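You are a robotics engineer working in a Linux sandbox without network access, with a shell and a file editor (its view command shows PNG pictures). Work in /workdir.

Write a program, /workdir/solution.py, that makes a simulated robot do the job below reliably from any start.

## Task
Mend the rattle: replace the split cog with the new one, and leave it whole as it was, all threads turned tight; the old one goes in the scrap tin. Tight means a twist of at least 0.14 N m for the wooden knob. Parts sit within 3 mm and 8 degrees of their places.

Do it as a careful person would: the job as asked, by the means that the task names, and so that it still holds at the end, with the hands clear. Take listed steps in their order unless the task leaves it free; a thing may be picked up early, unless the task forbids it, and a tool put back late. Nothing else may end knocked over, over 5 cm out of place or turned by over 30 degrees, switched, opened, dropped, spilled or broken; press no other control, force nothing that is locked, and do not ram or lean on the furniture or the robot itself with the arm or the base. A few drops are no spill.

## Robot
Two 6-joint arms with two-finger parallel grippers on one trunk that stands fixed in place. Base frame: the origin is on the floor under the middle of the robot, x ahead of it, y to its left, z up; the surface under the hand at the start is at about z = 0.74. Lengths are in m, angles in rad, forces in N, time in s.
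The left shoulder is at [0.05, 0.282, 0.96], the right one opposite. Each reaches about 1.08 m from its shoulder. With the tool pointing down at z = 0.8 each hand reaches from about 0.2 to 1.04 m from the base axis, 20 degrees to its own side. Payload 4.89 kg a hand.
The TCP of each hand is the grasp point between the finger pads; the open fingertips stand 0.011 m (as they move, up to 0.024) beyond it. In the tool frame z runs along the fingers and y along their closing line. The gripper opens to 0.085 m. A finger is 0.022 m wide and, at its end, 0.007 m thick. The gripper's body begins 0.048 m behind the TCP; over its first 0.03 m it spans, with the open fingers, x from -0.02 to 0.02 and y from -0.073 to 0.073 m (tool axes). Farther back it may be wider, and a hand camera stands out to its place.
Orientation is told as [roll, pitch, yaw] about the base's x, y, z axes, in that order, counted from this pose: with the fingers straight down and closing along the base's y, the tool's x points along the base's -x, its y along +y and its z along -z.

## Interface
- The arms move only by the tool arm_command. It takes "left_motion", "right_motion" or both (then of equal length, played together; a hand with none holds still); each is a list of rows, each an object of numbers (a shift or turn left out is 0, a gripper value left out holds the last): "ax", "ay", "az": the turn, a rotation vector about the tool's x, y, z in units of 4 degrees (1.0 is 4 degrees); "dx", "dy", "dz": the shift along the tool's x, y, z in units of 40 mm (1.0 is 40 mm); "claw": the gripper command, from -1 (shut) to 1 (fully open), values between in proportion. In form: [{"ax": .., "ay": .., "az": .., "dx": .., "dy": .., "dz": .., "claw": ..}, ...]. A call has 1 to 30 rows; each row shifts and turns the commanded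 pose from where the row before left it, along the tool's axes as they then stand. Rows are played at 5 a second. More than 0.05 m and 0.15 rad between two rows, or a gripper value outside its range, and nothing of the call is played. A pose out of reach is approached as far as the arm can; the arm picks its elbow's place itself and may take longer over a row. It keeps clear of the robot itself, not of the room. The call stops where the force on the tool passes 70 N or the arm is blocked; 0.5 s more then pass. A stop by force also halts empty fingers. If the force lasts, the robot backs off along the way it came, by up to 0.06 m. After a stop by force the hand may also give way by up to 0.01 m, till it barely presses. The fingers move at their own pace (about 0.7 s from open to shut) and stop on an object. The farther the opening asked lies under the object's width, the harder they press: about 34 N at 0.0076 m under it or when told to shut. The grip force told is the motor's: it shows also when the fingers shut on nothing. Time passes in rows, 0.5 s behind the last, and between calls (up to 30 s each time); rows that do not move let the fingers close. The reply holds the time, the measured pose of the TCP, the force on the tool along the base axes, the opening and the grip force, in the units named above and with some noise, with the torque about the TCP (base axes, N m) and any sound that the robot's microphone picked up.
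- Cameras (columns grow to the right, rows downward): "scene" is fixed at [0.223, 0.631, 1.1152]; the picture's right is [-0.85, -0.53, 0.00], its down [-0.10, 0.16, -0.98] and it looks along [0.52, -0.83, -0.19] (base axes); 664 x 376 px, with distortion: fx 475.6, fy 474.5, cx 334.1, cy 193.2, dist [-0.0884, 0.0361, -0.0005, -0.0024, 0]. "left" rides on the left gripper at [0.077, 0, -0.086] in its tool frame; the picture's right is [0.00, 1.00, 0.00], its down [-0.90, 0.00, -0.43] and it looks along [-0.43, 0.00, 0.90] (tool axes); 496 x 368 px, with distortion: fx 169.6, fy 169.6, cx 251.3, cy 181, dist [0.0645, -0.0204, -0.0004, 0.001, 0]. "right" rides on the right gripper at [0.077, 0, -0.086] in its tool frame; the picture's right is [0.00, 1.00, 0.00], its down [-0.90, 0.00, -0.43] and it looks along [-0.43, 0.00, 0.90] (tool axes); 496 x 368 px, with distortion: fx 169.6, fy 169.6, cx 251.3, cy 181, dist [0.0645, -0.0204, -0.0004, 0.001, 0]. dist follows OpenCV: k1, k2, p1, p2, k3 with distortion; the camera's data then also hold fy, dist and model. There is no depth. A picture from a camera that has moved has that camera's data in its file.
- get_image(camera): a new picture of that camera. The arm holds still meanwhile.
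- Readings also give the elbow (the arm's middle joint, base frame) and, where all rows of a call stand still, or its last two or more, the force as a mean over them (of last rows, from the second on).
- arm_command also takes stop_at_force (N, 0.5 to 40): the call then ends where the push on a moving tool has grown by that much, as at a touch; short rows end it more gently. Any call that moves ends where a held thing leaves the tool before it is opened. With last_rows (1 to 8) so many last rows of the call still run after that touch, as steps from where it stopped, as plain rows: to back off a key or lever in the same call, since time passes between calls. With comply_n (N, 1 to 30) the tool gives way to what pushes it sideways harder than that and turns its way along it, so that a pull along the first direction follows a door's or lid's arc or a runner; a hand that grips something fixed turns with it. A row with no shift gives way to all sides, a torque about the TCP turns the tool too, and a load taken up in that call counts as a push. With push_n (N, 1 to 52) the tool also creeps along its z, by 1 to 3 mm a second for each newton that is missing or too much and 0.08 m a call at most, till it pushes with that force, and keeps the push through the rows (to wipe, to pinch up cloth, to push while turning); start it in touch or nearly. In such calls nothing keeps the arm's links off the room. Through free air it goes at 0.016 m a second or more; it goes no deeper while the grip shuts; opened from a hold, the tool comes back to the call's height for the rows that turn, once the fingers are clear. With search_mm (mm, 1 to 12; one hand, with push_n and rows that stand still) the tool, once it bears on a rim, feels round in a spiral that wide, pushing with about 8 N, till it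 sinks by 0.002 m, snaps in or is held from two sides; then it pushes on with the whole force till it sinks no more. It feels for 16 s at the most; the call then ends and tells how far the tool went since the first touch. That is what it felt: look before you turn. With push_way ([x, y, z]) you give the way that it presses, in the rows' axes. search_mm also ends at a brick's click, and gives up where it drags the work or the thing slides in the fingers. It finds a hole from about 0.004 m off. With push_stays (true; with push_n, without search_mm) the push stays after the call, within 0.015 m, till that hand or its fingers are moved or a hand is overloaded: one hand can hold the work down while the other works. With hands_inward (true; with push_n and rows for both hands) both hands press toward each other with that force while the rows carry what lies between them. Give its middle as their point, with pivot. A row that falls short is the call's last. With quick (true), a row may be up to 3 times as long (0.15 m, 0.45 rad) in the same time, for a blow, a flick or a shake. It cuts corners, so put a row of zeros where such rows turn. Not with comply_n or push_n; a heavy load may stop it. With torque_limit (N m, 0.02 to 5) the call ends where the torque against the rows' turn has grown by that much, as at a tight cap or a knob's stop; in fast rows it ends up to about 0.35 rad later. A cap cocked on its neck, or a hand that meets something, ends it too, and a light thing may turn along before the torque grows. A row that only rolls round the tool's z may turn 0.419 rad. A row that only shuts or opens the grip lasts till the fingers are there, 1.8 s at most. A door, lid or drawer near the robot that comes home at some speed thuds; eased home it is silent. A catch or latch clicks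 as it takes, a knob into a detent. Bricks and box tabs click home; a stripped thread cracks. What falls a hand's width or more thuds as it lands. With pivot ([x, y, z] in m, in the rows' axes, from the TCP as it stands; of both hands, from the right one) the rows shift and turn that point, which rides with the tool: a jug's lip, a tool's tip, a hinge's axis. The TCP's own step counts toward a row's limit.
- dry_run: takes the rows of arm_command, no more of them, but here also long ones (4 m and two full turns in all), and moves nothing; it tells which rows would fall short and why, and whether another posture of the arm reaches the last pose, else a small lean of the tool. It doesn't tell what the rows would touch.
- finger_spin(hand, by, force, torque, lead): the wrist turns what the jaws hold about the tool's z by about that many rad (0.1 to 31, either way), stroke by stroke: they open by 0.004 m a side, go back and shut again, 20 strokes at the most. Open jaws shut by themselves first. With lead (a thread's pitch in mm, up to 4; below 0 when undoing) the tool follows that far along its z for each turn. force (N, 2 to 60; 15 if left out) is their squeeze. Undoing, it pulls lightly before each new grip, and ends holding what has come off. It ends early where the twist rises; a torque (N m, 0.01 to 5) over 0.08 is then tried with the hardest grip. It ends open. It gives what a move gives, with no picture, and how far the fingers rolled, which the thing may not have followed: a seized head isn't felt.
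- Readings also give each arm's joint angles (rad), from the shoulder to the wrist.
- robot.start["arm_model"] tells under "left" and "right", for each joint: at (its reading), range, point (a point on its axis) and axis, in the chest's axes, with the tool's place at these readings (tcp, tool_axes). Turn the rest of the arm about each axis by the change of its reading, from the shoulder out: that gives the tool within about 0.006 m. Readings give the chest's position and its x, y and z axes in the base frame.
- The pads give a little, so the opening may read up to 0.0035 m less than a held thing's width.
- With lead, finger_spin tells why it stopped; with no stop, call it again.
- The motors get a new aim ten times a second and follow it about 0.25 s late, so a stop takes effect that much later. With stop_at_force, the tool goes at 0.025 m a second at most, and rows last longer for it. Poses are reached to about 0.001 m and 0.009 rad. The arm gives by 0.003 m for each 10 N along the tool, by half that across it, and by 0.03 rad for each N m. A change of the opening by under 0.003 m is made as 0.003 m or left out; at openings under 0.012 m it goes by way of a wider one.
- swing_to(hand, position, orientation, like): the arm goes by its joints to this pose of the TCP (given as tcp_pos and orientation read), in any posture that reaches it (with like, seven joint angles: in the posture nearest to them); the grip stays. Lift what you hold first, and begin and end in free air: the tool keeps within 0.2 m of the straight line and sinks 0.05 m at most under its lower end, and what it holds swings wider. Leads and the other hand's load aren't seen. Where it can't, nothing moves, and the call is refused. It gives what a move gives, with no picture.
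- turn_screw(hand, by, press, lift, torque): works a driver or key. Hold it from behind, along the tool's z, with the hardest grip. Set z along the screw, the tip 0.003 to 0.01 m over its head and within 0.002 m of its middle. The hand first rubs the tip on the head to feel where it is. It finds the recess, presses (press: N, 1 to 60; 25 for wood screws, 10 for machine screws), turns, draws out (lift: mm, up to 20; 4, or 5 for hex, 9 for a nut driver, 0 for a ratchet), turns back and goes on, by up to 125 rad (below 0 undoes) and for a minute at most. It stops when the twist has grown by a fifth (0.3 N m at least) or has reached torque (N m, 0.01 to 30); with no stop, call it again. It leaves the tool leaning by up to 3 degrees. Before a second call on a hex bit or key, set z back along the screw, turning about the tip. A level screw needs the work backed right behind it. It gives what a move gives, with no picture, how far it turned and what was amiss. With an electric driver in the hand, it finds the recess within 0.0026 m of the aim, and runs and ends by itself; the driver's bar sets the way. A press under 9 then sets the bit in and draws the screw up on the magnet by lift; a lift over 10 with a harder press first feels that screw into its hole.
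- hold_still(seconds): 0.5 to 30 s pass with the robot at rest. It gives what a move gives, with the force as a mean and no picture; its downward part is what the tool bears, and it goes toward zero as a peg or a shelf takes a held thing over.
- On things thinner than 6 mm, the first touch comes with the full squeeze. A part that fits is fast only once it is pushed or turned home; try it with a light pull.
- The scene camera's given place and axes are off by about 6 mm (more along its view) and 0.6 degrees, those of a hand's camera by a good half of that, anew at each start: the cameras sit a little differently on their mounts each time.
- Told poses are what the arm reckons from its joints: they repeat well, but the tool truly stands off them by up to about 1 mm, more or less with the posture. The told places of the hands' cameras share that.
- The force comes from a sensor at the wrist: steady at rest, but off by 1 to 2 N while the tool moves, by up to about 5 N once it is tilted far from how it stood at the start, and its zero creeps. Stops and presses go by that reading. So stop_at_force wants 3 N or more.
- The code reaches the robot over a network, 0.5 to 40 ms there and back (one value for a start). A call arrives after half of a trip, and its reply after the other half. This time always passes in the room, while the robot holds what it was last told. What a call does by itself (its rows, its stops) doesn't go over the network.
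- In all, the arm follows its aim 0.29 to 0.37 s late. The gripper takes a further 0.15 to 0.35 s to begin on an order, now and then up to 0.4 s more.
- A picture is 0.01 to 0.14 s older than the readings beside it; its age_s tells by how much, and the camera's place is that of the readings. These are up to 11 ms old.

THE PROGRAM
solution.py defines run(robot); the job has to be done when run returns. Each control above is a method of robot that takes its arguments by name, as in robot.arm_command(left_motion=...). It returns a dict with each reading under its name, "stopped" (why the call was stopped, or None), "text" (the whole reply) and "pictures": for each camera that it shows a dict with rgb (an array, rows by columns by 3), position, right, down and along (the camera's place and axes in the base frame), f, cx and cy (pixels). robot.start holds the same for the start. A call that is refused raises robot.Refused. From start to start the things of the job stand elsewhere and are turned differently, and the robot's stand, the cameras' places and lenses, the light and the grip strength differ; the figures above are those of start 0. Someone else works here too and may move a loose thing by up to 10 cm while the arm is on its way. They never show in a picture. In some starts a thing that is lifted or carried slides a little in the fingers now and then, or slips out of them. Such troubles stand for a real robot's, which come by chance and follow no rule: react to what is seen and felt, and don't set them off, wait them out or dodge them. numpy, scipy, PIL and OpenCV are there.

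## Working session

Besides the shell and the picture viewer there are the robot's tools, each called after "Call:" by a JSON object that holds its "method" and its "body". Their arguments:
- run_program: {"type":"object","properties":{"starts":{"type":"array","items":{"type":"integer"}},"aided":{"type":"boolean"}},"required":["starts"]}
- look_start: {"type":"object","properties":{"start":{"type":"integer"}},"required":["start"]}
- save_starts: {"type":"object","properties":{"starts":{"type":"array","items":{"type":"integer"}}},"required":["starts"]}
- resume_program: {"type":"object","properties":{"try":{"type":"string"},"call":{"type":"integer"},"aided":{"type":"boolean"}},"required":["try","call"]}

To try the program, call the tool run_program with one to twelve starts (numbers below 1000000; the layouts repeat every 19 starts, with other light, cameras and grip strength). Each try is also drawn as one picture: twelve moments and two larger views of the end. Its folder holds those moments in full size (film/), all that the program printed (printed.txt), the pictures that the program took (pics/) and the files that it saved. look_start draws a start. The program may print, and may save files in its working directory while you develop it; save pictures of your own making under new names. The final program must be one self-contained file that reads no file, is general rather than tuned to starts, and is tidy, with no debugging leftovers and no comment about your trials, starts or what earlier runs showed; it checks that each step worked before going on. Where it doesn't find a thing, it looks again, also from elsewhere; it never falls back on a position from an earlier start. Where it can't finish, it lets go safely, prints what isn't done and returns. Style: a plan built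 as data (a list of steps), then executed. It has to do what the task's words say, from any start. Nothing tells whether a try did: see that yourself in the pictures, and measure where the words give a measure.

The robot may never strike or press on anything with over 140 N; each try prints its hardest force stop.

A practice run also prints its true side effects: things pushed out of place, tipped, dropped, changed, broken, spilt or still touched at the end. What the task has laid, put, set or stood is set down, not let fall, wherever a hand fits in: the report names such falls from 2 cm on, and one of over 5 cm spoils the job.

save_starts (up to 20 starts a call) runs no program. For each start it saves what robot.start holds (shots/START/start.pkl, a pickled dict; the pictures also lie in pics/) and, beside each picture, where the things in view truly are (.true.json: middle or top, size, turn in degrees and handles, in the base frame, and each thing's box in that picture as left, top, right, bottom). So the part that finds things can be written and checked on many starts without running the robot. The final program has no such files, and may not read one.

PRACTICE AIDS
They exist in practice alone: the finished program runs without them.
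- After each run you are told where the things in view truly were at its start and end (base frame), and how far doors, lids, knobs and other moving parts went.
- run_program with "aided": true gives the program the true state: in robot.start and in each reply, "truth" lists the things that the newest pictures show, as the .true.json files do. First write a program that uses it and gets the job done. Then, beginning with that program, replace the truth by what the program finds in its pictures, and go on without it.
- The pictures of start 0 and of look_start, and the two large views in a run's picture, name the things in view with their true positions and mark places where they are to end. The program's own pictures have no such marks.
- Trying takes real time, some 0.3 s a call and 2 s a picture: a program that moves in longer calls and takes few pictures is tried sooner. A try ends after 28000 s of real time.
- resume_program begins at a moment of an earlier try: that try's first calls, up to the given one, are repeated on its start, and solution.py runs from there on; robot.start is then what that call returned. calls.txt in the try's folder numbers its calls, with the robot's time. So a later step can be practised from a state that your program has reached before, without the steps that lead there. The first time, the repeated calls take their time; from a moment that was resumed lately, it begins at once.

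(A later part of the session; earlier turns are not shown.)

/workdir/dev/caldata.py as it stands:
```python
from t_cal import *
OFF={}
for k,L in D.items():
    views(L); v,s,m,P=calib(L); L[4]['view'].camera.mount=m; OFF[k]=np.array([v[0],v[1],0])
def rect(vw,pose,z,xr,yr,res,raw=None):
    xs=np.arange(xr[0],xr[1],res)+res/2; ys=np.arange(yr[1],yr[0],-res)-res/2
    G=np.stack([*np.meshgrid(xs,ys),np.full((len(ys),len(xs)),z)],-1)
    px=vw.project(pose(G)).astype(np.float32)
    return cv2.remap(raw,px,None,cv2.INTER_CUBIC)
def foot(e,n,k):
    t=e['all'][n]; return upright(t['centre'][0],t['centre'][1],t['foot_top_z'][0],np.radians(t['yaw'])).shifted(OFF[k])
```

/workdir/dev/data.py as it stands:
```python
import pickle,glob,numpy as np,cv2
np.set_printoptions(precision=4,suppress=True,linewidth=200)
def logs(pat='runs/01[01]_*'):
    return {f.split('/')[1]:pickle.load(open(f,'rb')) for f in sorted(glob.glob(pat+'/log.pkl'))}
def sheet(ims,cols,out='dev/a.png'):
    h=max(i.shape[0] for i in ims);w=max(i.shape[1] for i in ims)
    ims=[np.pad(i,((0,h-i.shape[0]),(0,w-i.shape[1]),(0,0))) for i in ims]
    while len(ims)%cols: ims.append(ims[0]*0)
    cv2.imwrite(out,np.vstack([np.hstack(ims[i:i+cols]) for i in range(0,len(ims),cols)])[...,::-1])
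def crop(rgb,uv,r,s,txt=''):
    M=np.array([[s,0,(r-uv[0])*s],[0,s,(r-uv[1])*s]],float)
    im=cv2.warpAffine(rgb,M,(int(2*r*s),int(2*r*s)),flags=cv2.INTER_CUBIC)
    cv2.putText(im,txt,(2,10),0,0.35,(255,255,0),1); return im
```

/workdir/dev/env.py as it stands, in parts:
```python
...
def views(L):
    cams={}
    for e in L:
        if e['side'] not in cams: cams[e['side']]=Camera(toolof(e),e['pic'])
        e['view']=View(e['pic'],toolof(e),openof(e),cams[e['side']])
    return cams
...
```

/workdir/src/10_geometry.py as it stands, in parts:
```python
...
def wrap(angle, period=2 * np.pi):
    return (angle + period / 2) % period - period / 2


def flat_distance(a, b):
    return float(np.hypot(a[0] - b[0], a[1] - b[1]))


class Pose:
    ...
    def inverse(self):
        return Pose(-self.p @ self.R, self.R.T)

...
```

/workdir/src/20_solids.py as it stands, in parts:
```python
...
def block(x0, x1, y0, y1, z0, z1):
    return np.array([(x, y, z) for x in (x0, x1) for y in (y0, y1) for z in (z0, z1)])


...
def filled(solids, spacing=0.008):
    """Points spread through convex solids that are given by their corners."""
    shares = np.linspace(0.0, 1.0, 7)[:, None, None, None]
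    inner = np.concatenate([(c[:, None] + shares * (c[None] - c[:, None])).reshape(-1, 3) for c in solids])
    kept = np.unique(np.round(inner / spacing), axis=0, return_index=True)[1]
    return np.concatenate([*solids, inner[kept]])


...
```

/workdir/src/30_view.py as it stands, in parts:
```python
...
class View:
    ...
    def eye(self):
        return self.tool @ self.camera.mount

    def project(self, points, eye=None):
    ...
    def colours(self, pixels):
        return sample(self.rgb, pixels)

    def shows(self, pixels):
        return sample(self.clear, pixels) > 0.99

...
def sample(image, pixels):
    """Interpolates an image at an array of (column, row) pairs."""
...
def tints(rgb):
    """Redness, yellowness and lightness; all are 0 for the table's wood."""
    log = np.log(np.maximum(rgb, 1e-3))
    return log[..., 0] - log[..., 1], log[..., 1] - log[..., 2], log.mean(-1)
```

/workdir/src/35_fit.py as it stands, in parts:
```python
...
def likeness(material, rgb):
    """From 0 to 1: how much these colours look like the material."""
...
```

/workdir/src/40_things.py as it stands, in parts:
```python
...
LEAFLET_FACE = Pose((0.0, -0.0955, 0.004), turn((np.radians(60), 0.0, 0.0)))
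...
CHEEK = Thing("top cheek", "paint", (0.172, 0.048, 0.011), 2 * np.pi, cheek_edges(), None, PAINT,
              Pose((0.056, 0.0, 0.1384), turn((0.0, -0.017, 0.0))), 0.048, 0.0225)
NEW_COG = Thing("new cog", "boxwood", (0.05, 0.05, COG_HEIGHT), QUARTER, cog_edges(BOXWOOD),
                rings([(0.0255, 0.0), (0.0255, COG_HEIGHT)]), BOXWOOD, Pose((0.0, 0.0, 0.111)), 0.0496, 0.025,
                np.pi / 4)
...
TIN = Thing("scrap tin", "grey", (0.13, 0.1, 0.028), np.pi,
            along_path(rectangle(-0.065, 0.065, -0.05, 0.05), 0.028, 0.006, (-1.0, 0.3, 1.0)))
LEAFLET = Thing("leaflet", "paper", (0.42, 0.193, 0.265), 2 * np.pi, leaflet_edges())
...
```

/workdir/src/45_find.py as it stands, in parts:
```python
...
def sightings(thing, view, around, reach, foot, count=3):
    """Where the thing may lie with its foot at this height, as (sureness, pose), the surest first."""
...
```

Call:
{"method": "run_program", "body": {"starts": [19,20,22,23,25,26,27,28,30,33,35,37], "aided": true}}

```text
start 19: the program ran to its end; ended at 7 s after 5 calls; force stops 0; side effects: none; picture: runs/012_start19/film.png
truly, at the start (base frame, m): rattle frame middle [0.7, 0.039, 0.864], turned -90.0 degrees; rattle tongue middle [0.7, 0.018, 0.863], turned -90.0 degrees; cog middle [0.663, -0.143, 0.753], turned 172.0 degrees; top cheek middle [0.7, 0.039, 0.884], turned -90.0 degrees; brass collar middle [0.7, 0.095, 0.893], turned -90.0 degrees; wooden knob middle [0.7, 0.095, 0.914], turned -90.0 degrees; split cog middle [0.7, 0.095, 0.864], turned -90.0 degrees; scrap tin top [0.68, -0.29, 0.744], turned -90.0 degrees; rattle handle middle [0.7, 0.095, 0.831], turned -90.0 degrees; scrap tin middle [0.68, -0.29, 0.754], turned -90.0 degrees
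truly, at the end (base frame, m): rattle frame middle [0.7, 0.039, 0.864], turned -90.0 degrees; rattle tongue middle [0.7, 0.018, 0.863], turned -90.0 degrees; cog middle [0.663, -0.143, 0.753], turned 172.0 degrees; top cheek middle [0.7, 0.039, 0.884], turned -90.0 degrees; brass collar middle [0.7, 0.095, 0.893], turned -90.0 degrees; wooden knob middle [0.7, 0.095, 0.914], turned -90.0 degrees; split cog middle [0.7, 0.095, 0.864], turned -90.0 degrees; scrap tin top [0.68, -0.29, 0.744], turned -90.0 degrees; rattle handle middle [0.7, 0.095, 0.831], turned -90.0 degrees; leaflet middle [0.962, -0.054, 0.873], turned -98.0 degrees

start 20: the program ran to its end; ended at 9 s after 5 calls; force stops 0; side effects: none; picture: runs/012_start20/film.png
truly, at the start (base frame, m): rattle frame middle [0.65, 0.089, 0.864], turned -90.0 degrees; rattle tongue middle [0.65, 0.068, 0.863], turned -90.0 degrees; cog middle [0.512, 0.034, 0.753], turned 63.0 degrees; top cheek middle [0.65, 0.089, 0.884], turned -90.0 degrees; brass collar middle [0.65, 0.145, 0.893], turned -90.0 degrees; wooden knob middle [0.65, 0.145, 0.914], turned -90.0 degrees; split cog middle [0.65, 0.145, 0.864], turned -90.0 degrees; scrap tin top [0.63, -0.24, 0.744], turned -90.0 degrees; rattle handle middle [0.65, 0.145, 0.831], turned -90.0 degrees; scrap tin middle [0.63, -0.24, 0.754], turned -90.0 degrees; leaflet middle [0.909, 0.108, 0.873], turned -81.0 degrees
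truly, at the end (base frame, m): rattle frame middle [0.65, 0.089, 0.864], turned -90.0 degrees; rattle tongue middle [0.65, 0.068, 0.863], turned -90.0 degrees; cog middle [0.512, 0.034, 0.753], turned 63.0 degrees; top cheek middle [0.65, 0.089, 0.884], turned -90.0 degrees; brass collar middle [0.65, 0.145, 0.893], turned -90.0 degrees; wooden knob middle [0.65, 0.145, 0.914], turned -90.0 degrees; split cog middle [0.65, 0.145, 0.864], turned -90.0 degrees; scrap tin top [0.63, -0.24, 0.744], turned -90.0 degrees; leaflet middle [0.909, 0.108, 0.873], turned -81.0 degrees; rattle handle middle [0.65, 0.145, 0.831], turned -90.0 degrees

start 22: the program ran to its end; ended at 8 s after 5 calls; force stops 0; side effects: none; picture: runs/012_start22/film.png
truly, at the start (base frame, m): rattle frame middle [0.6, 0.039, 0.864], turned -90.0 degrees; cog middle [0.524, -0.143, 0.753], turned -71.0 degrees; top cheek middle [0.6, 0.039, 0.884], turned -90.0 degrees; brass collar middle [0.6, 0.095, 0.893], turned -90.0 degrees; wooden knob middle [0.6, 0.095, 0.914], turned -90.0 degrees; split cog middle [0.6, 0.095, 0.864], turned -90.0 degrees; scrap tin top [0.58, -0.29, 0.744], turned -90.0 degrees; scrap tin middle [0.58, -0.29, 0.754], turned -90.0 degrees; rattle handle middle [0.6, 0.095, 0.831], turned -90.0 degrees
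truly, at the end (base frame, m): rattle frame middle [0.6, 0.039, 0.864], turned -90.0 degrees; rattle tongue middle [0.6, 0.018, 0.863], turned -90.0 degrees; cog middle [0.524, -0.143, 0.753], turned -71.0 degrees; top cheek middle [0.6, 0.039, 0.884], turned -90.0 degrees; brass collar middle [0.6, 0.095, 0.893], turned -90.0 degrees; wooden knob middle [0.6, 0.095, 0.914], turned -90.0 degrees; split cog middle [0.6, 0.095, 0.864], turned -90.0 degrees; scrap tin top [0.58, -0.29, 0.744], turned -90.0 degrees; leaflet middle [0.926, 0.167, 0.873], turned -70.0 degrees; rattle handle middle [0.6, 0.095, 0.831], turned -90.0 degrees

start 23: the program ran to its end; ended at 9 s after 5 calls; force stops 0; side effects: none; picture: runs/012_start23/film.png
truly, at the start (base frame, m): rattle frame middle [0.6, 0.089, 0.864], turned -90.0 degrees; rattle tongue middle [0.6, 0.068, 0.863], turned -90.0 degrees; cog middle [0.506, 0.028, 0.753], turned -16.0 degrees; top cheek middle [0.6, 0.089, 0.884], turned -90.0 degrees; brass collar middle [0.6, 0.145, 0.893], turned -90.0 degrees; wooden knob middle [0.6, 0.145, 0.914], turned -90.0 degrees; split cog middle [0.6, 0.145, 0.864], turned -90.0 degrees; scrap tin top [0.607, -0.112, 0.744], turned -19.0 degrees; scrap tin middle [0.607, -0.112, 0.754], turned -19.0 degrees; rattle handle middle [0.6, 0.145, 0.831], turned -90.0 degrees
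truly, at the end (base frame, m): rattle frame middle [0.6, 0.089, 0.864], turned -90.0 degrees; rattle tongue middle [0.6, 0.068, 0.863], turned -90.0 degrees; cog middle [0.506, 0.028, 0.753], turned -16.0 degrees; top cheek middle [0.6, 0.089, 0.884], turned -90.0 degrees; brass collar middle [0.6, 0.145, 0.893], turned -90.0 degrees; wooden knob middle [0.6, 0.145, 0.914], turned -90.0 degrees; split cog middle [0.6, 0.145, 0.864], turned -90.0 degrees; scrap tin top [0.607, -0.112, 0.744], turned -19.0 degrees; leaflet middle [0.948, 0.103, 0.873], turned -101.0 degrees; rattle handle middle [0.6, 0.145, 0.831], turned -90.0 degrees

start 25: the program ran to its end; ended at 9 s after 5 calls; force stops 0; side effects: none; picture: runs/012_start25/film.png
truly, at the start (base frame, m): rattle frame middle [0.6, 0.089, 0.864], turned -90.0 degrees; rattle tongue middle [0.6, 0.068, 0.863], turned -90.0 degrees; cog middle [0.674, -0.056, 0.753], turned 76.0 degrees; top cheek middle [0.6, 0.089, 0.884], turned -90.0 degrees; brass collar middle [0.6, 0.145, 0.893], turned -90.0 degrees; wooden knob middle [0.6, 0.145, 0.914], turned -90.0 degrees; split cog middle [0.6, 0.145, 0.864], turned -90.0 degrees; scrap tin top [0.53, -0.148, 0.744], turned 24.0 degrees; rattle handle middle [0.6, 0.145, 0.831], turned -90.0 degrees; scrap tin middle [0.53, -0.148, 0.754], turned 24.0 degrees
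truly, at the end (base frame, m): rattle frame middle [0.6, 0.089, 0.864], turned -90.0 degrees; rattle tongue middle [0.6, 0.068, 0.863], turned -90.0 degrees; cog middle [0.674, -0.056, 0.753], turned 76.0 degrees; top cheek middle [0.6, 0.089, 0.884], turned -90.0 degrees; brass collar middle [0.6, 0.145, 0.893], turned -90.0 degrees; wooden knob middle [0.6, 0.145, 0.914], turned -90.0 degrees; split cog middle [0.6, 0.145, 0.864], turned -90.0 degrees; scrap tin top [0.53, -0.148, 0.744], turned 24.0 degrees; leaflet middle [0.875, 0.209, 0.873], turned -80.0 degrees; rattle handle middle [0.6, 0.145, 0.831], turned -90.0 degrees

start 26: the program ran to its end; ended at 9 s after 5 calls; force stops 0; side effects: none; picture: runs/012_start26/film.png
truly, at the start (base frame, m): rattle frame middle [0.6, 0.139, 0.864], turned -90.0 degrees; rattle tongue middle [0.6, 0.118, 0.863], turned -90.0 degrees; cog middle [0.711, -0.043, 0.753], turned -127.0 degrees; top cheek middle [0.6, 0.139, 0.884], turned -90.0 degrees; brass collar middle [0.6, 0.195, 0.893], turned -90.0 degrees; wooden knob middle [0.6, 0.195, 0.914], turned -90.0 degrees; split cog middle [0.6, 0.195, 0.864], turned -90.0 degrees; scrap tin top [0.58, -0.19, 0.744], turned -90.0 degrees; scrap tin middle [0.58, -0.19, 0.754], turned -90.0 degrees; rattle handle middle [0.6, 0.195, 0.831], turned -90.0 degrees; leaflet middle [0.893, 0.182, 0.873], turned -85.0 degrees
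truly, at the end (base frame, m): rattle frame middle [0.6, 0.139, 0.864], turned -90.0 degrees; rattle tongue middle [0.6, 0.118, 0.863], turned -90.0 degrees; cog middle [0.711, -0.043, 0.753], turned -127.0 degrees; top cheek middle [0.6, 0.139, 0.884], turned -90.0 degrees; brass collar middle [0.6, 0.195, 0.893], turned -90.0 degrees; wooden knob middle [0.6, 0.195, 0.914], turned -90.0 degrees; split cog middle [0.6, 0.195, 0.864], turned -90.0 degrees; scrap tin top [0.58, -0.19, 0.744], turned -90.0 degrees; leaflet middle [0.893, 0.182, 0.873], turned -85.0 degrees; rattle handle middle [0.6, 0.195, 0.831], turned -90.0 degrees

start 27: the program ran to its end; ended at 10 s after 5 calls; force stops 0; side effects: none; picture: runs/012_start27/film.png
truly, at the start (base frame, m): rattle frame middle [0.6, 0.139, 0.864], turned -90.0 degrees; rattle tongue middle [0.6, 0.118, 0.863], turned -90.0 degrees; cog middle [0.632, -0.042, 0.753], turned 174.0 degrees; top cheek middle [0.6, 0.139, 0.884], turned -90.0 degrees; brass collar middle [0.6, 0.195, 0.893], turned -90.0 degrees; wooden knob middle [0.6, 0.195, 0.914], turned -90.0 degrees; split cog middle [0.6, 0.195, 0.864], turned -90.0 degrees; scrap tin top [0.502, -0.151, 0.744], turned -169.0 degrees; scrap tin middle [0.502, -0.151, 0.754], turned -169.0 degrees; rattle handle middle [0.6, 0.195, 0.831], turned -90.0 degrees
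truly, at the end (base frame, m): rattle frame middle [0.6, 0.139, 0.864], turned -90.0 degrees; rattle tongue middle [0.6, 0.118, 0.863], turned -90.0 degrees; cog middle [0.632, -0.042, 0.753], turned 174.0 degrees; top cheek middle [0.6, 0.139, 0.884], turned -90.0 degrees; brass collar middle [0.6, 0.195, 0.893], turned -90.0 degrees; wooden knob middle [0.6, 0.195, 0.914], turned -90.0 degrees; split cog middle [0.6, 0.195, 0.864], turned -90.0 degrees; scrap tin top [0.502, -0.151, 0.744], turned -169.0 degrees; leaflet middle [0.828, 0.219, 0.873], turned -84.0 degrees; rattle handle middle [0.6, 0.195, 0.831], turned -90.0 degrees

start 28: the program ran to its end; ended at 9 s after 5 calls; force stops 0; side effects: none; picture: runs/012_start28/film.png
truly, at the start (base frame, m): rattle frame middle [0.75, 0.139, 0.864], turned -90.0 degrees; rattle tongue middle [0.75, 0.118, 0.863], turned -90.0 degrees; cog middle [0.871, 0.173, 0.753], turned -36.0 degrees; top cheek middle [0.75, 0.139, 0.884], turned -90.0 degrees; brass collar middle [0.75, 0.195, 0.893], turned -90.0 degrees; wooden knob middle [0.75, 0.195, 0.914], turned -90.0 degrees; split cog middle [0.75, 0.195, 0.864], turned -90.0 degrees; scrap tin top [0.73, -0.19, 0.744], turned -90.0 degrees; scrap tin middle [0.73, -0.19, 0.754], turned -90.0 degrees; rattle handle middle [0.75, 0.195, 0.831], turned -90.0 degrees
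truly, at the end (base frame, m): rattle frame middle [0.75, 0.139, 0.864], turned -90.0 degrees; rattle tongue middle [0.75, 0.118, 0.863], turned -90.0 degrees; cog middle [0.871, 0.173, 0.753], turned -36.0 degrees; top cheek middle [0.75, 0.139, 0.884], turned -90.0 degrees; brass collar middle [0.75, 0.195, 0.893], turned -90.0 degrees; wooden knob middle [0.75, 0.195, 0.914], turned -90.0 degrees; split cog middle [0.75, 0.195, 0.864], turned -90.0 degrees; scrap tin top [0.73, -0.19, 0.744], turned -90.0 degrees; rattle handle middle [0.75, 0.195, 0.831], turned -90.0 degrees; leaflet middle [1.086, 0.111, 0.873], turned -104.0 degrees

start 30: the program ran to its end; ended at 8 s after 5 calls; force stops 0; side effects: none; picture: runs/012_start30/film.png
truly, at the start (base frame, m): rattle frame middle [0.55, 0.039, 0.864], turned -90.0 degrees; rattle tongue middle [0.55, 0.018, 0.863], turned -90.0 degrees; cog middle [0.516, 0.209, 0.753], turned -133.0 degrees; top cheek middle [0.55, 0.039, 0.884], turned -90.0 degrees; brass collar middle [0.55, 0.095, 0.893], turned -90.0 degrees; wooden knob middle [0.55, 0.095, 0.914], turned -90.0 degrees; split cog middle [0.55, 0.095, 0.864], turned -90.0 degrees; scrap tin top [0.49, -0.257, 0.744], turned -103.0 degrees; rattle handle middle [0.55, 0.095, 0.831], turned -90.0 degrees; scrap tin middle [0.49, -0.257, 0.754], turned -103.0 degrees; leaflet middle [0.892, 0.155, 0.873], turned -81.0 degrees
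truly, at the end (base frame, m): rattle frame middle [0.55, 0.039, 0.864], turned -90.0 degrees; rattle tongue middle [0.55, 0.018, 0.863], turned -90.0 degrees; cog middle [0.516, 0.209, 0.753], turned -133.0 degrees; top cheek middle [0.55, 0.039, 0.884], turned -90.0 degrees; brass collar middle [0.55, 0.095, 0.893], turned -90.0 degrees; wooden knob middle [0.55, 0.095, 0.914], turned -90.0 degrees; split cog middle [0.55, 0.095, 0.864], turned -90.0 degrees; scrap tin top [0.49, -0.257, 0.744], turned -103.0 degrees; leaflet middle [0.892, 0.155, 0.873], turned -81.0 degrees; rattle handle middle [0.55, 0.095, 0.831], turned -90.0 degrees

start 33: the program ran to its end; ended at 8 s after 5 calls; force stops 0; side effects: none; picture: runs/012_start33/film.png
truly, at the start (base frame, m): rattle frame middle [0.7, 0.039, 0.864], turned -90.0 degrees; rattle tongue middle [0.7, 0.018, 0.863], turned -90.0 degrees; cog middle [0.679, -0.145, 0.753], turned 116.0 degrees; top cheek middle [0.7, 0.039, 0.884], turned -90.0 degrees; brass collar middle [0.7, 0.095, 0.893], turned -90.0 degrees; wooden knob middle [0.7, 0.095, 0.914], turned -90.0 degrees; split cog middle [0.7, 0.095, 0.864], turned -90.0 degrees; scrap tin top [0.68, -0.29, 0.744], turned -90.0 degrees; rattle handle middle [0.7, 0.095, 0.831], turned -90.0 degrees
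truly, at the end (base frame, m): rattle frame middle [0.7, 0.039, 0.864], turned -90.0 degrees; rattle tongue middle [0.7, 0.018, 0.863], turned -90.0 degrees; cog middle [0.679, -0.145, 0.753], turned 116.0 degrees; top cheek middle [0.7, 0.039, 0.884], turned -90.0 degrees; brass collar middle [0.7, 0.095, 0.893], turned -90.0 degrees; wooden knob middle [0.7, 0.095, 0.914], turned -90.0 degrees; split cog middle [0.7, 0.095, 0.864], turned -90.0 degrees; scrap tin top [0.68, -0.29, 0.744], turned -90.0 degrees; rattle handle middle [0.7, 0.095, 0.831], turned -90.0 degrees; leaflet middle [0.918, 0.032, 0.873], turned -110.0 degrees

start 35: the program ran to its end; ended at 8 s after 5 calls; force stops 0; side effects: none; picture: runs/012_start35/film.png
truly, at the start (base frame, m): rattle frame middle [0.65, 0.039, 0.864], turned -90.0 degrees; cog middle [0.734, -0.128, 0.753], turned -167.0 degrees; top cheek middle [0.65, 0.039, 0.884], turned -90.0 degrees; brass collar middle [0.65, 0.095, 0.893], turned -90.0 degrees; wooden knob middle [0.65, 0.095, 0.914], turned -90.0 degrees; split cog middle [0.65, 0.095, 0.864], turned -90.0 degrees; scrap tin top [0.63, -0.29, 0.744], turned -90.0 degrees; rattle handle middle [0.65, 0.095, 0.831], turned -90.0 degrees; scrap tin middle [0.63, -0.29, 0.754], turned -90.0 degrees
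truly, at the end (base frame, m): rattle frame middle [0.65, 0.039, 0.864], turned -90.0 degrees; rattle tongue middle [0.65, 0.018, 0.863], turned -90.0 degrees; cog middle [0.734, -0.128, 0.753], turned -167.0 degrees; top cheek middle [0.65, 0.039, 0.884], turned -90.0 degrees; brass collar middle [0.65, 0.095, 0.893], turned -90.0 degrees; wooden knob middle [0.65, 0.095, 0.914], turned -90.0 degrees; split cog middle [0.65, 0.095, 0.864], turned -90.0 degrees; scrap tin top [0.63, -0.29, 0.744], turned -90.0 degrees; rattle handle middle [0.65, 0.095, 0.831], turned -90.0 degrees; leaflet middle [0.942, 0.034, 0.873], turned -102.0 degrees

start 37: the program ran to its end; ended at 9 s after 5 calls; force stops 0; side effects: none; picture: runs/012_start37/film.png
truly, at the start (base frame, m): rattle frame middle [0.75, 0.139, 0.864], turned -90.0 degrees; cog middle [0.823, -0.028, 0.753], turned 171.0 degrees; top cheek middle [0.75, 0.139, 0.884], turned -90.0 degrees; brass collar middle [0.75, 0.195, 0.893], turned -90.0 degrees; wooden knob middle [0.75, 0.195, 0.914], turned -90.0 degrees; split cog middle [0.75, 0.195, 0.864], turned -90.0 degrees; scrap tin top [0.636, 0.018, 0.744], turned 30.0 degrees; scrap tin middle [0.636, 0.018, 0.754], turned 30.0 degrees
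truly, at the end (base frame, m): rattle frame middle [0.75, 0.139, 0.864], turned -90.0 degrees; rattle tongue middle [0.75, 0.118, 0.863], turned -90.0 degrees; cog middle [0.823, -0.028, 0.753], turned 171.0 degrees; top cheek middle [0.75, 0.139, 0.884], turned -90.0 degrees; brass collar middle [0.75, 0.195, 0.893], turned -90.0 degrees; wooden knob middle [0.75, 0.195, 0.914], turned -90.0 degrees; split cog middle [0.75, 0.195, 0.864], turned -90.0 degrees; scrap tin top [0.636, 0.018, 0.744], turned 30.0 degrees; rattle handle middle [0.75, 0.195, 0.831], turned -90.0 degrees; leaflet middle [0.973, 0.259, 0.873], turned -98.0 degrees; scrap tin middle [0.636, 0.018, 0.754], turned 30.0 degrees
```

```bash
cd /workdir; cat > dev/t_survey.py <<'EOF'
import sys;sys.path.insert(0,'dev')
from env import *
import time
NAMES={CHEEK:'top cheek',NEW_COG:'cog',TIN:'scrap tin',LEAFLET:'leaflet'}
D=logs('runs/012_*'); D.update({k:L[2:4] for k,L in logs().items()})
ims=[]
for k,L in D.items():
    views(L); T=L[-1]['all']; out=''
    for th,nm in NAMES.items():
        out+=' |'
        for e in L:
            f=sightings(th,e['view'],(.7,.05),.45,.8784 if th is CHEEK else .74)
            ok=[s for s in f if flat_distance(s[1].p,T[nm]['centre'])<.02 and abs(wrap(s[1].yaw-np.radians(T[nm]['yaw']),th.period if th is not NEW_COG else np.pi/4))<.15]
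            bad=[s for s in f if not any(s is o for o in ok)]
            out+=(' %2d*%2d'%(ok[0][2]*99,ok[0][3]*99) if ok else '   -  ')+('(%2d*%2d)'%(bad[0][2]*99,bad[0][3]*99) if bad else '(     )')
    print(k[4:].ljust(8),out)
    ims+=[e['pic']['rgb'] for e in L]
sheet(ims[:24:1][8:24],4)
EOF
python dev/t_survey.py
```

```text
start19   | 60*69(37*45) 88*83(65*52) | 97*96(30*14) 94*96(64*42) | 91*88(78*41) 89*82(59*37) | 58*95(74*23)   -  (88*57)
start20   | 71*71(44*50) 84*63(59*35) |   -  (54*27)   -  (41*20) | 96*92(61*40) 94*68(78*28) | 54*79(71*64) 61*59(75*63)
start22   | 85*78(60*43) 77*46(48*46) | 94*96(22*10)   -  (37*27) | 90*56(49*38) 77*46(62*24) | 51*76(69*60)   -  (86*55)
start23   | 85*77(58*55) 85*45(60*40) | 56*96(39*17)   -  (26*17) | 94*74(57*53) 91*86(62*25) |   -  (75*61)   -  (62*58)
start25   | 84*73(59*53) 80*60(56*35) | 87*97(92*46) 88*94(57*21) | 96*97(59*46)   -  (56*32) | 54*99(77*65)   -  (83*59)
start26   | 86*70(61*50)   -  (71*51) | 89*99(88*39) 79*96(53*28) | 95*84(64*50) 73*74(62*34) |   -  (80*59)   -  (80*59)
start27   | 83*73(58*57) 84*63(48*36) | 62*95(87*39) 67*99(69*38) | 96*93(63*48)   -  (54*41) |   -  (83*57)   -  (78*38)
start28   |   -  (60*31) 84*76(60*45) | 36*55(26* 8) 80*97(35*17) | 95*82(55*49) 93*96(52*44) |   -  (68* 9)   -  (68*36)
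start30   | 85*61(61*39)   -  (32*10) | 91*94(37*12)   -  (40* 9) | 93*50(58*36)   -  (52*31) |   -  (73*56)   -  (83*79)Traceback (most recent call last):
  File "/workdir/dev/t_survey.py", line 13, in <module>
    ok=[s for s in f if flat_distance(s[1].p,T[nm]['centre'])<.02 and abs(wrap(s[1].yaw-np.radians(T[nm]['yaw']),th.period if th is not NEW_COG else np.pi/4))<.15]
                                             ~^^^^
KeyError: 'scrap tin'
```

View /workdir/dev/a.png

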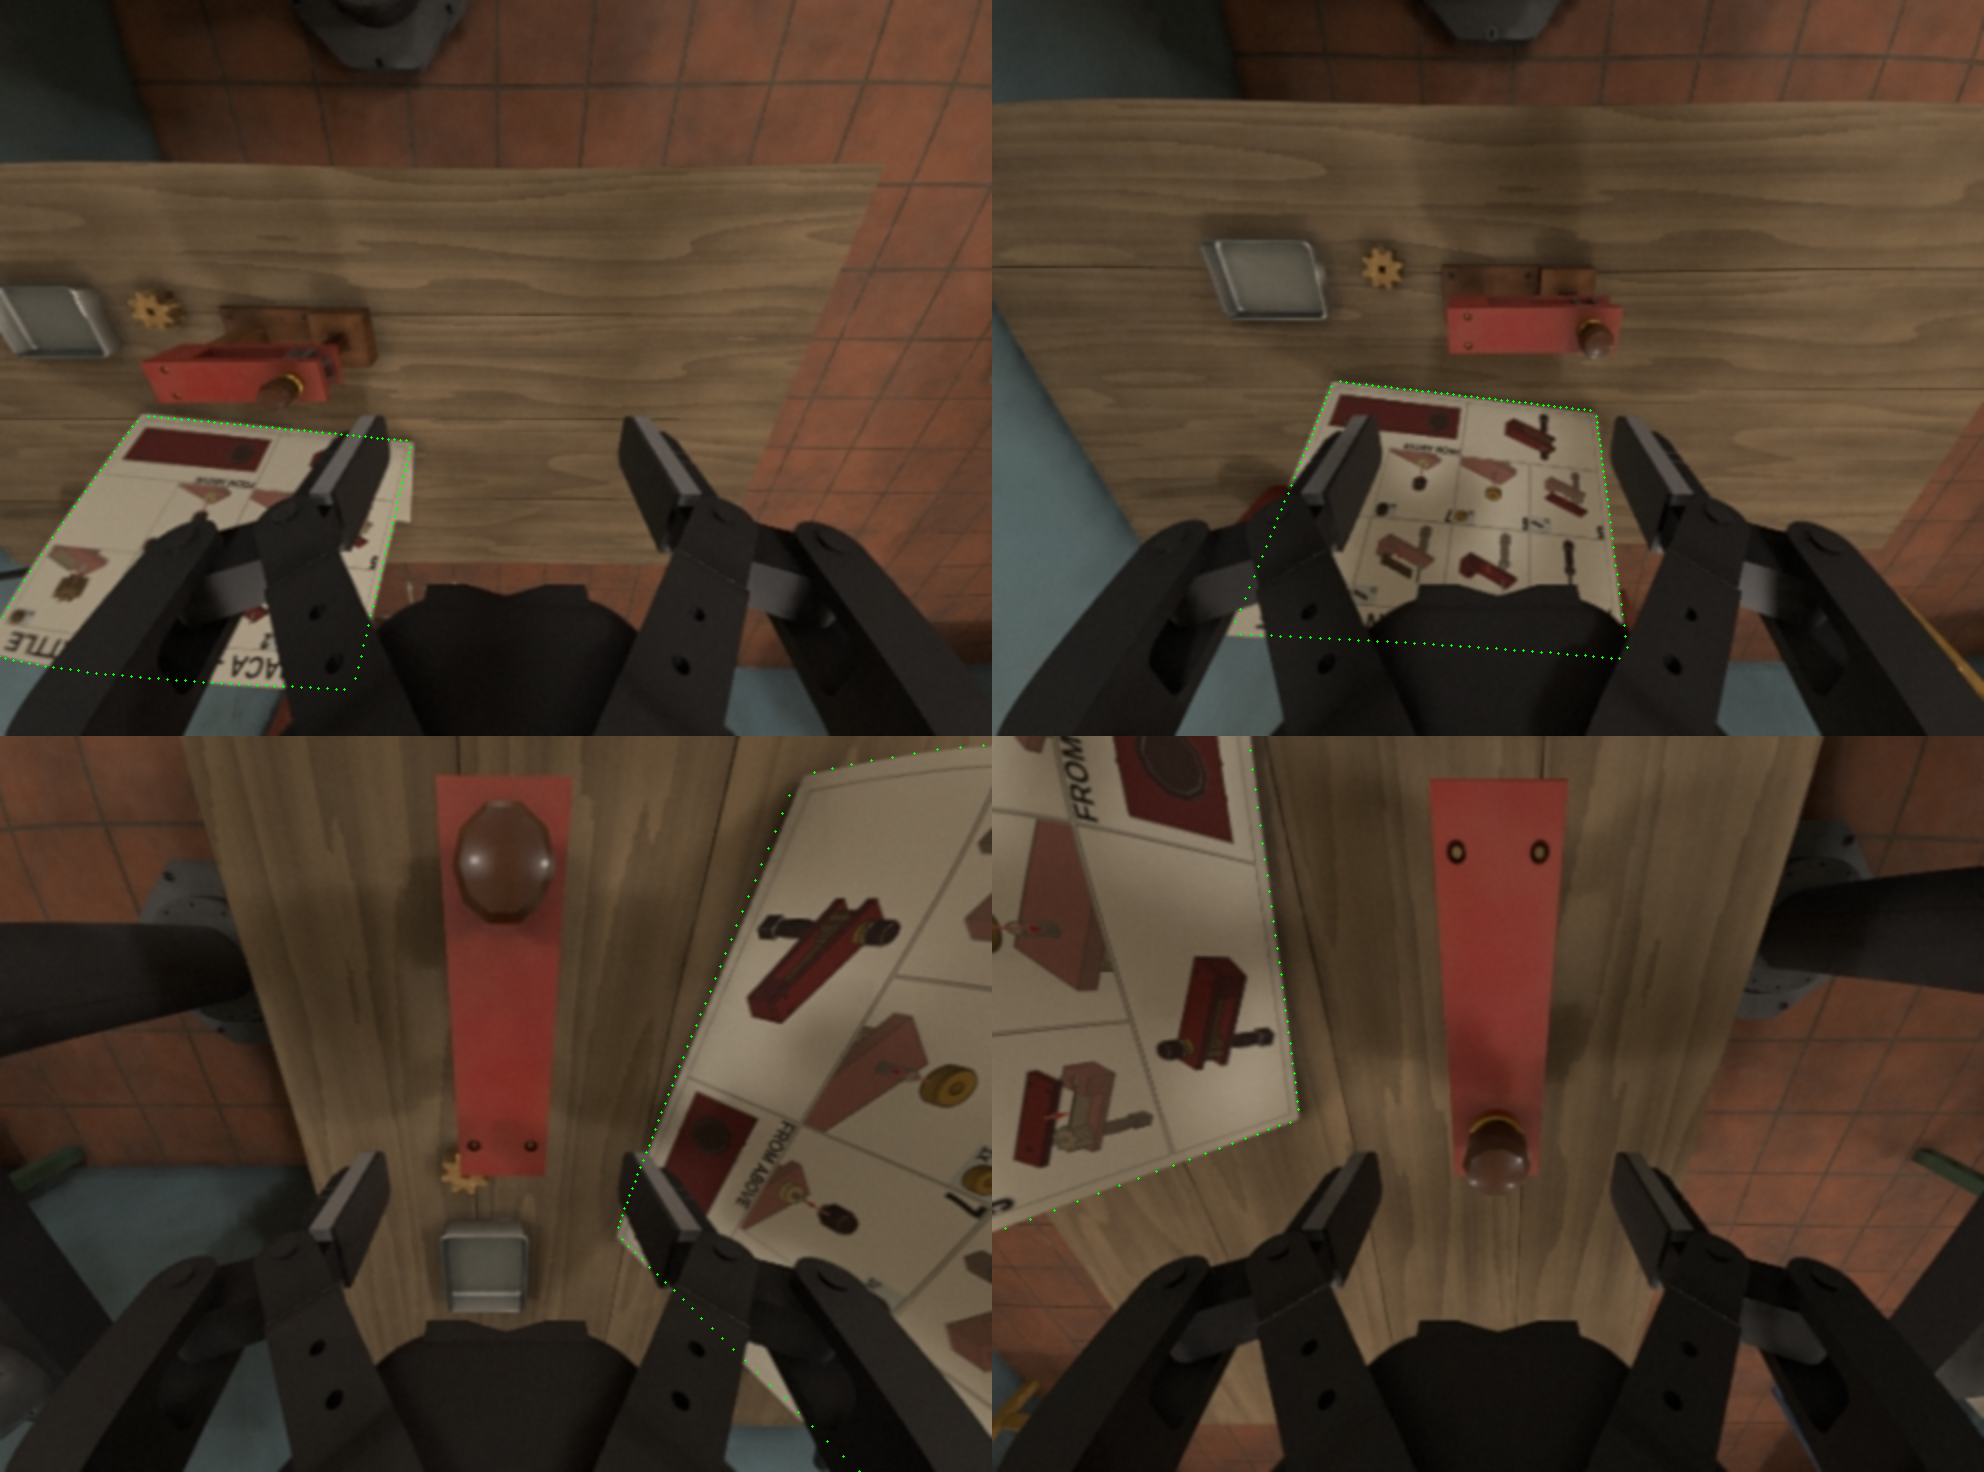

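```bash
cd /workdir; cat > dev/t_z.py <<'EOF'
import sys;sys.path.insert(0,'dev')
from env import *
D=logs('runs/012_*'); ims=[]
for k in('012_start20','012_start28','012_start33'):
    L=D[k]; views(L)
    for e in L:
        v=e['view']; ims.append(e['pic']['rgb']); ims.append((np.dstack([likeness(m,v.rgb) for m in('paint','boxwood','paper')])*v.clear[...,None]*255).astype(np.uint8))
sheet(ims,4)
EOF
python dev/t_z.py
```

```text
(no output)
```

View /workdir/dev/a.png

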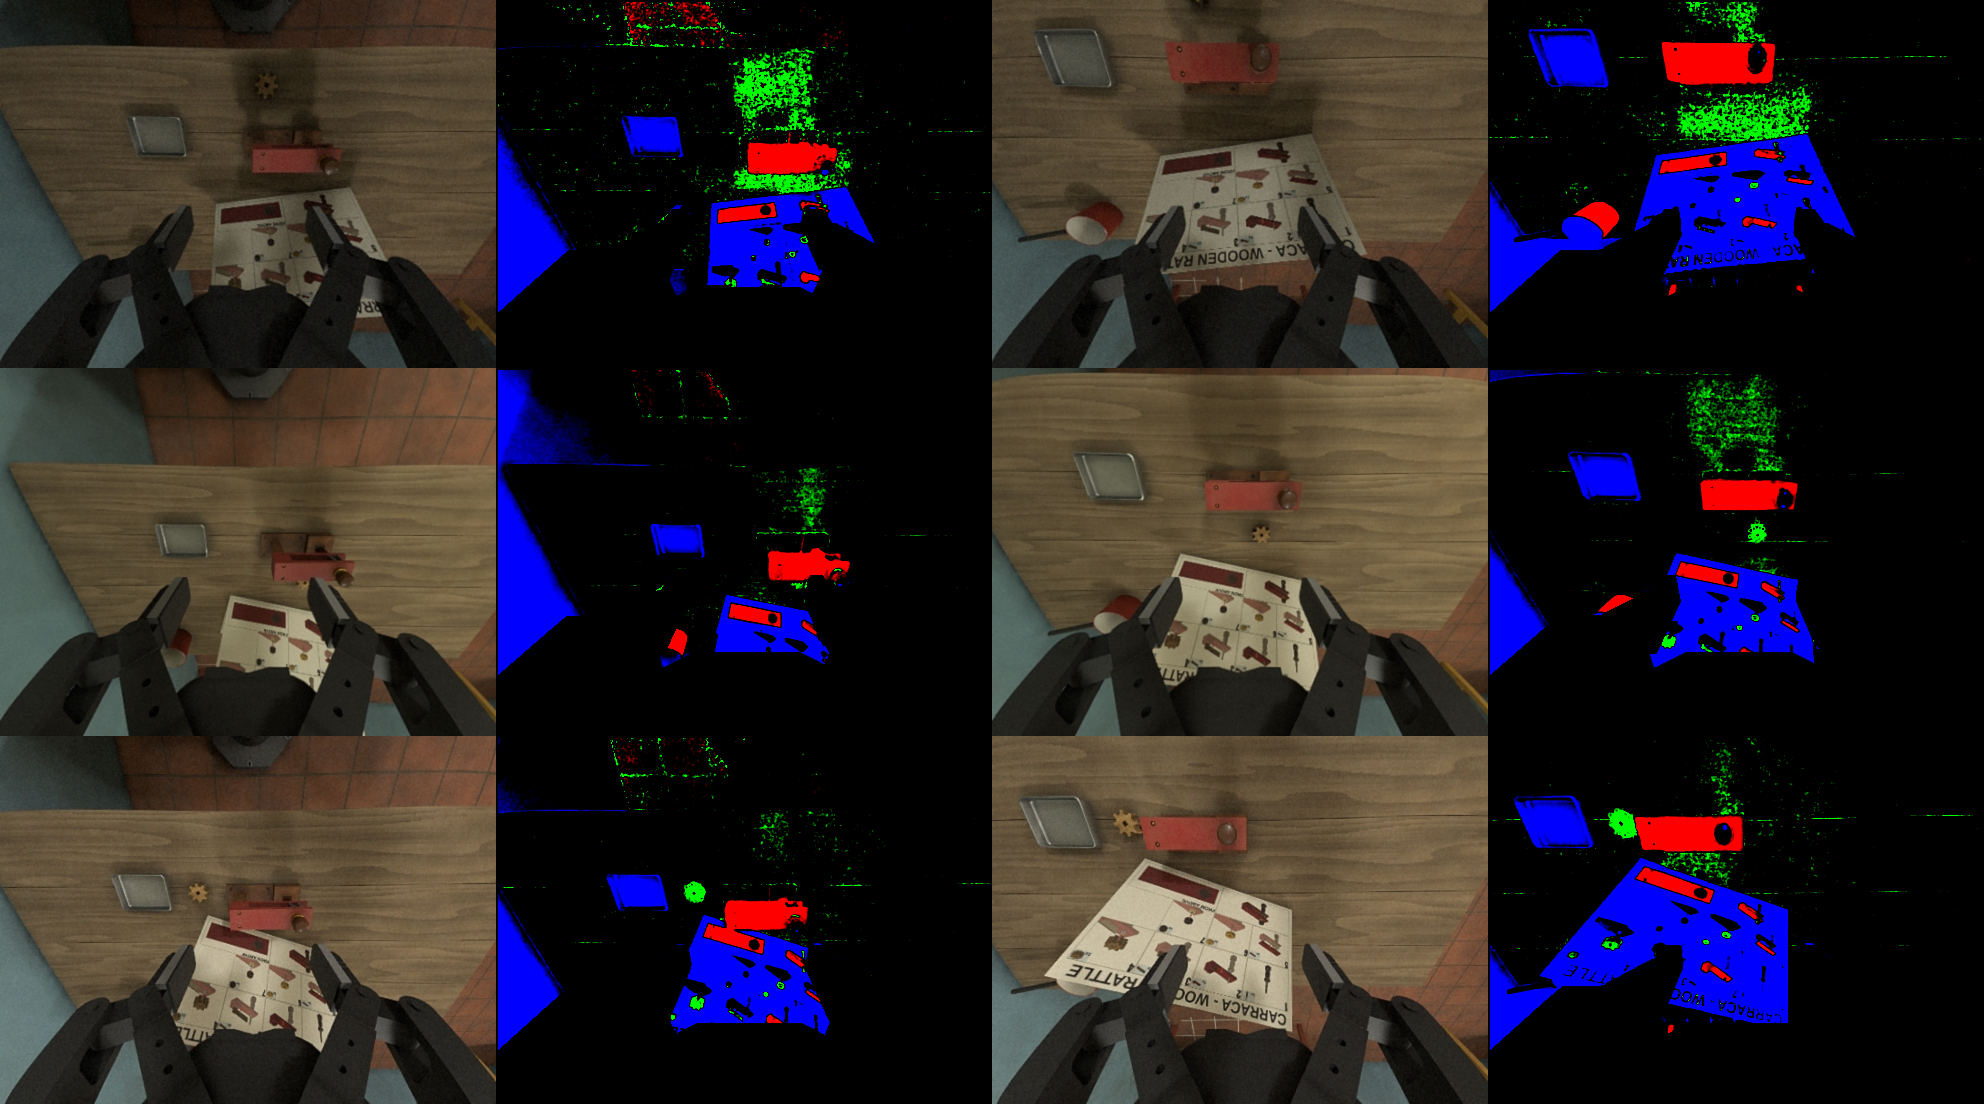

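```bash
cd /workdir; cat > dev/t_col.py <<'EOF'
import sys;sys.path.insert(0,'dev')
from caldata import *
D2=logs('runs/012_*')
for k,L in D2.items(): views(L); OFF[k]=np.zeros(3)
rng=np.random.default_rng(0); S={}
def add(c,v,P,hide=None):
    px=v.project(P); ok=v.shows(px)
    if hide is not None: ok&=sample(hide,px)<.01
    if ok.any(): S.setdefault(c,[]).append(np.stack(tints(v.colours(px[ok])),-1))
def disc(r0,r1,z,n=30):
    a=rng.uniform(0,7,n); r=rng.uniform(r0,r1,n); return np.c_[r*np.cos(a),r*np.sin(a),0*a+z]
for k,L in {**D,**D2}.items():
    for e in L:
        if e['side']!='left' or 'rattle handle' not in e['all'] or 'leaflet' not in e['all']: continue
        v=e['view']; T=e['all']; M={}
        for n,t in T.items():
            m=np.zeros(v.clear.shape,np.float32); x,y,z=t['size']; g=.045 if n=='rattle frame' else .012
            c=foot(e,n,k)(block(-x/2-g,x/2+g,-y/2-g,y/2+g,-.1 if n=='rattle frame' else 0,z+.005))
            if (v.eye.inverse()(c)[:,2]<.01).any(): 
                c=filled([c],.02); c=c[v.eye.inverse()(c)[:,2]>.01]
                if not len(c): M[n]=m; continue
            cv2.fillConvexPoly(m,cv2.convexHull(np.clip(v.project(c),-3000,3000).astype(np.int32)),1); M[n]=m
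        s=T['rattle handle']['centre']
        add('table',v,np.c_[s[0]+rng.uniform(-.18,.15,300),s[1]+rng.uniform(-.35,.35,300),np.full(300,.74)],sum(M.values()))
        for n,P in[('cog',disc(.008,.016,.026)),('brass collar',disc(.006,.011,.01)),('wooden knob',disc(0,.011,.018)),('split cog',disc(.008,.016,.026)),('top cheek',disc(0,.018,.011)),('scrap tin',disc(.03,.04,.01))]:
            if n in T and T[n]['centre'][2]<.78 and e['tag'] not in('trouble',): add(n,v,foot(e,n,k)(P),sum(m for q,m in M.items() if q!=n and not(n=='split cog' and q=='scrap tin')))
        add('leaflet',v,(foot(e,'leaflet',k)@LEAFLET_FACE)(np.c_[rng.uniform(-.2,.2,40),rng.uniform(.01,.28,40),np.zeros(40)]),M['rattle frame'])
S={c:np.concatenate(v) for c,v in S.items()}
for c,a in S.items():
    print(c,len(a))
    for lo in np.arange(-1.6,1.0,.3):
        b=a[(a[:,2]>lo)&(a[:,2]<=lo+.3)]
        if len(b)>.02*len(a) or (c=='table' and len(b)>50): print('   light %.1f n%3d%% red'%(lo+.15,100*len(b)/len(a)),np.round(np.percentile(b[:,0],[3,50,97]),2),'yellow',np.round(np.percentile(b[:,1],[3,50,97]),2))
EOF
python dev/t_col.py
```

```text
table 31344
   light -0.8 n  1% red [0.   0.04 0.06] yellow [0.03 0.11 0.17]
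   light -0.5 n  9% red [-0.    0.02  0.04] yellow [0.01 0.06 0.11]
   light -0.2 n 46% red [-0.01  0.01  0.03] yellow [-0.01  0.02  0.06]
   light 0.1 n 41% red [-0.01 -0.    0.01] yellow [-0.03 -0.    0.02]
   light 0.4 n  1% red [-0.02 -0.01  0.01] yellow [-0.03 -0.01  0.01]
cog 2159
   light -0.5 n  4% red [0.05 0.09 0.15] yellow [0.15 0.26 0.39]
   light -0.2 n 23% red [-0.01  0.08  0.11] yellow [-0.01  0.2   0.26]
   light 0.1 n 68% red [0.05 0.07 0.1 ] yellow [0.13 0.18 0.22]
   light 0.4 n  2% red [0.01 0.05 0.07] yellow [0.09 0.15 0.18]
scrap tin 3347
   light -0.2 n 26% red [-0.18 -0.15 -0.11] yellow [-0.19 -0.16 -0.08]
   light 0.1 n 67% red [-0.18 -0.16 -0.13] yellow [-0.2  -0.17 -0.14]
   light 0.4 n  4% red [-0.17 -0.15 -0.14] yellow [-0.22 -0.19 -0.16]
leaflet 4214
   light -1.2 n  3% red [0.02 0.55 0.69] yellow [-0.16 -0.08  0.04]
   light -0.8 n  6% red [-0.01  0.49  0.64] yellow [-0.21 -0.12  0.09]
   light -0.5 n  7% red [-0.07  0.31  0.57] yellow [-0.2  -0.12  0.06]
   light -0.2 n  6% red [-0.11  0.09  0.25] yellow [-0.16 -0.09  0.08]
   light 0.1 n 19% red [-0.12 -0.08  0.17] yellow [-0.17 -0.1  -0.06]
   light 0.4 n 37% red [-0.14 -0.11 -0.06] yellow [-0.18 -0.14 -0.09]
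   light 0.7 n 19% red [-0.15 -0.12 -0.09] yellow [-0.23 -0.17 -0.14]
wooden knob 5223
   light -1.5 n  2% red [0.19 0.31 0.4 ] yellow [0.05 0.25 0.41]
   light -1.2 n  7% red [0.16 0.26 0.35] yellow [-0.03  0.14  0.3 ]
   light -0.8 n 46% red [0.15 0.22 0.28] yellow [-0.02  0.1   0.21]
   light -0.5 n 39% red [0.08 0.19 0.25] yellow [-0.1   0.04  0.13]
   light -0.2 n  2% red [-0.06  0.07  0.18] yellow [-0.23 -0.11  0.  ]
brass collar 2981
   light -0.5 n  4% red [0.08 0.1  0.12] yellow [0.56 0.67 0.76]
   light -0.2 n 35% red [0.08 0.1  0.11] yellow [0.53 0.66 0.74]
   light 0.1 n 23% red [0.03 0.08 0.1 ] yellow [0.43 0.59 0.69]
   light 0.4 n 17% red [-0.13  0.03  0.06] yellow [0.25 0.51 0.57]
   light 0.7 n 14% red [-0.18 -0.06  0.02] yellow [-0.24  0.39  0.51]
   light 1.0 n  5% red [-0.22 -0.2  -0.11] yellow [-0.26  0.05  0.4 ]
top cheek 1258
   light -0.5 n  2% red [0.33 0.64 0.68] yellow [-0.22 -0.11 -0.08]
   light -0.2 n 85% red [0.28 0.48 0.65] yellow [-0.22 -0.18 -0.09]
   light 0.1 n 12% red [0.26 0.45 0.63] yellow [-0.23 -0.18 -0.14]
split cog 2063
   light -0.8 n  7% red [-0.11 -0.09 -0.06] yellow [-0.17 -0.13 -0.09]
   light -0.5 n 39% red [-0.12 -0.1  -0.08] yellow [-0.19 -0.16 -0.12]
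   light -0.2 n 49% red [-0.12 -0.1  -0.09] yellow [-0.2  -0.17 -0.15]
   light 0.1 n  2% red [-0.12 -0.11 -0.1 ] yellow [-0.2  -0.19 -0.17]
```

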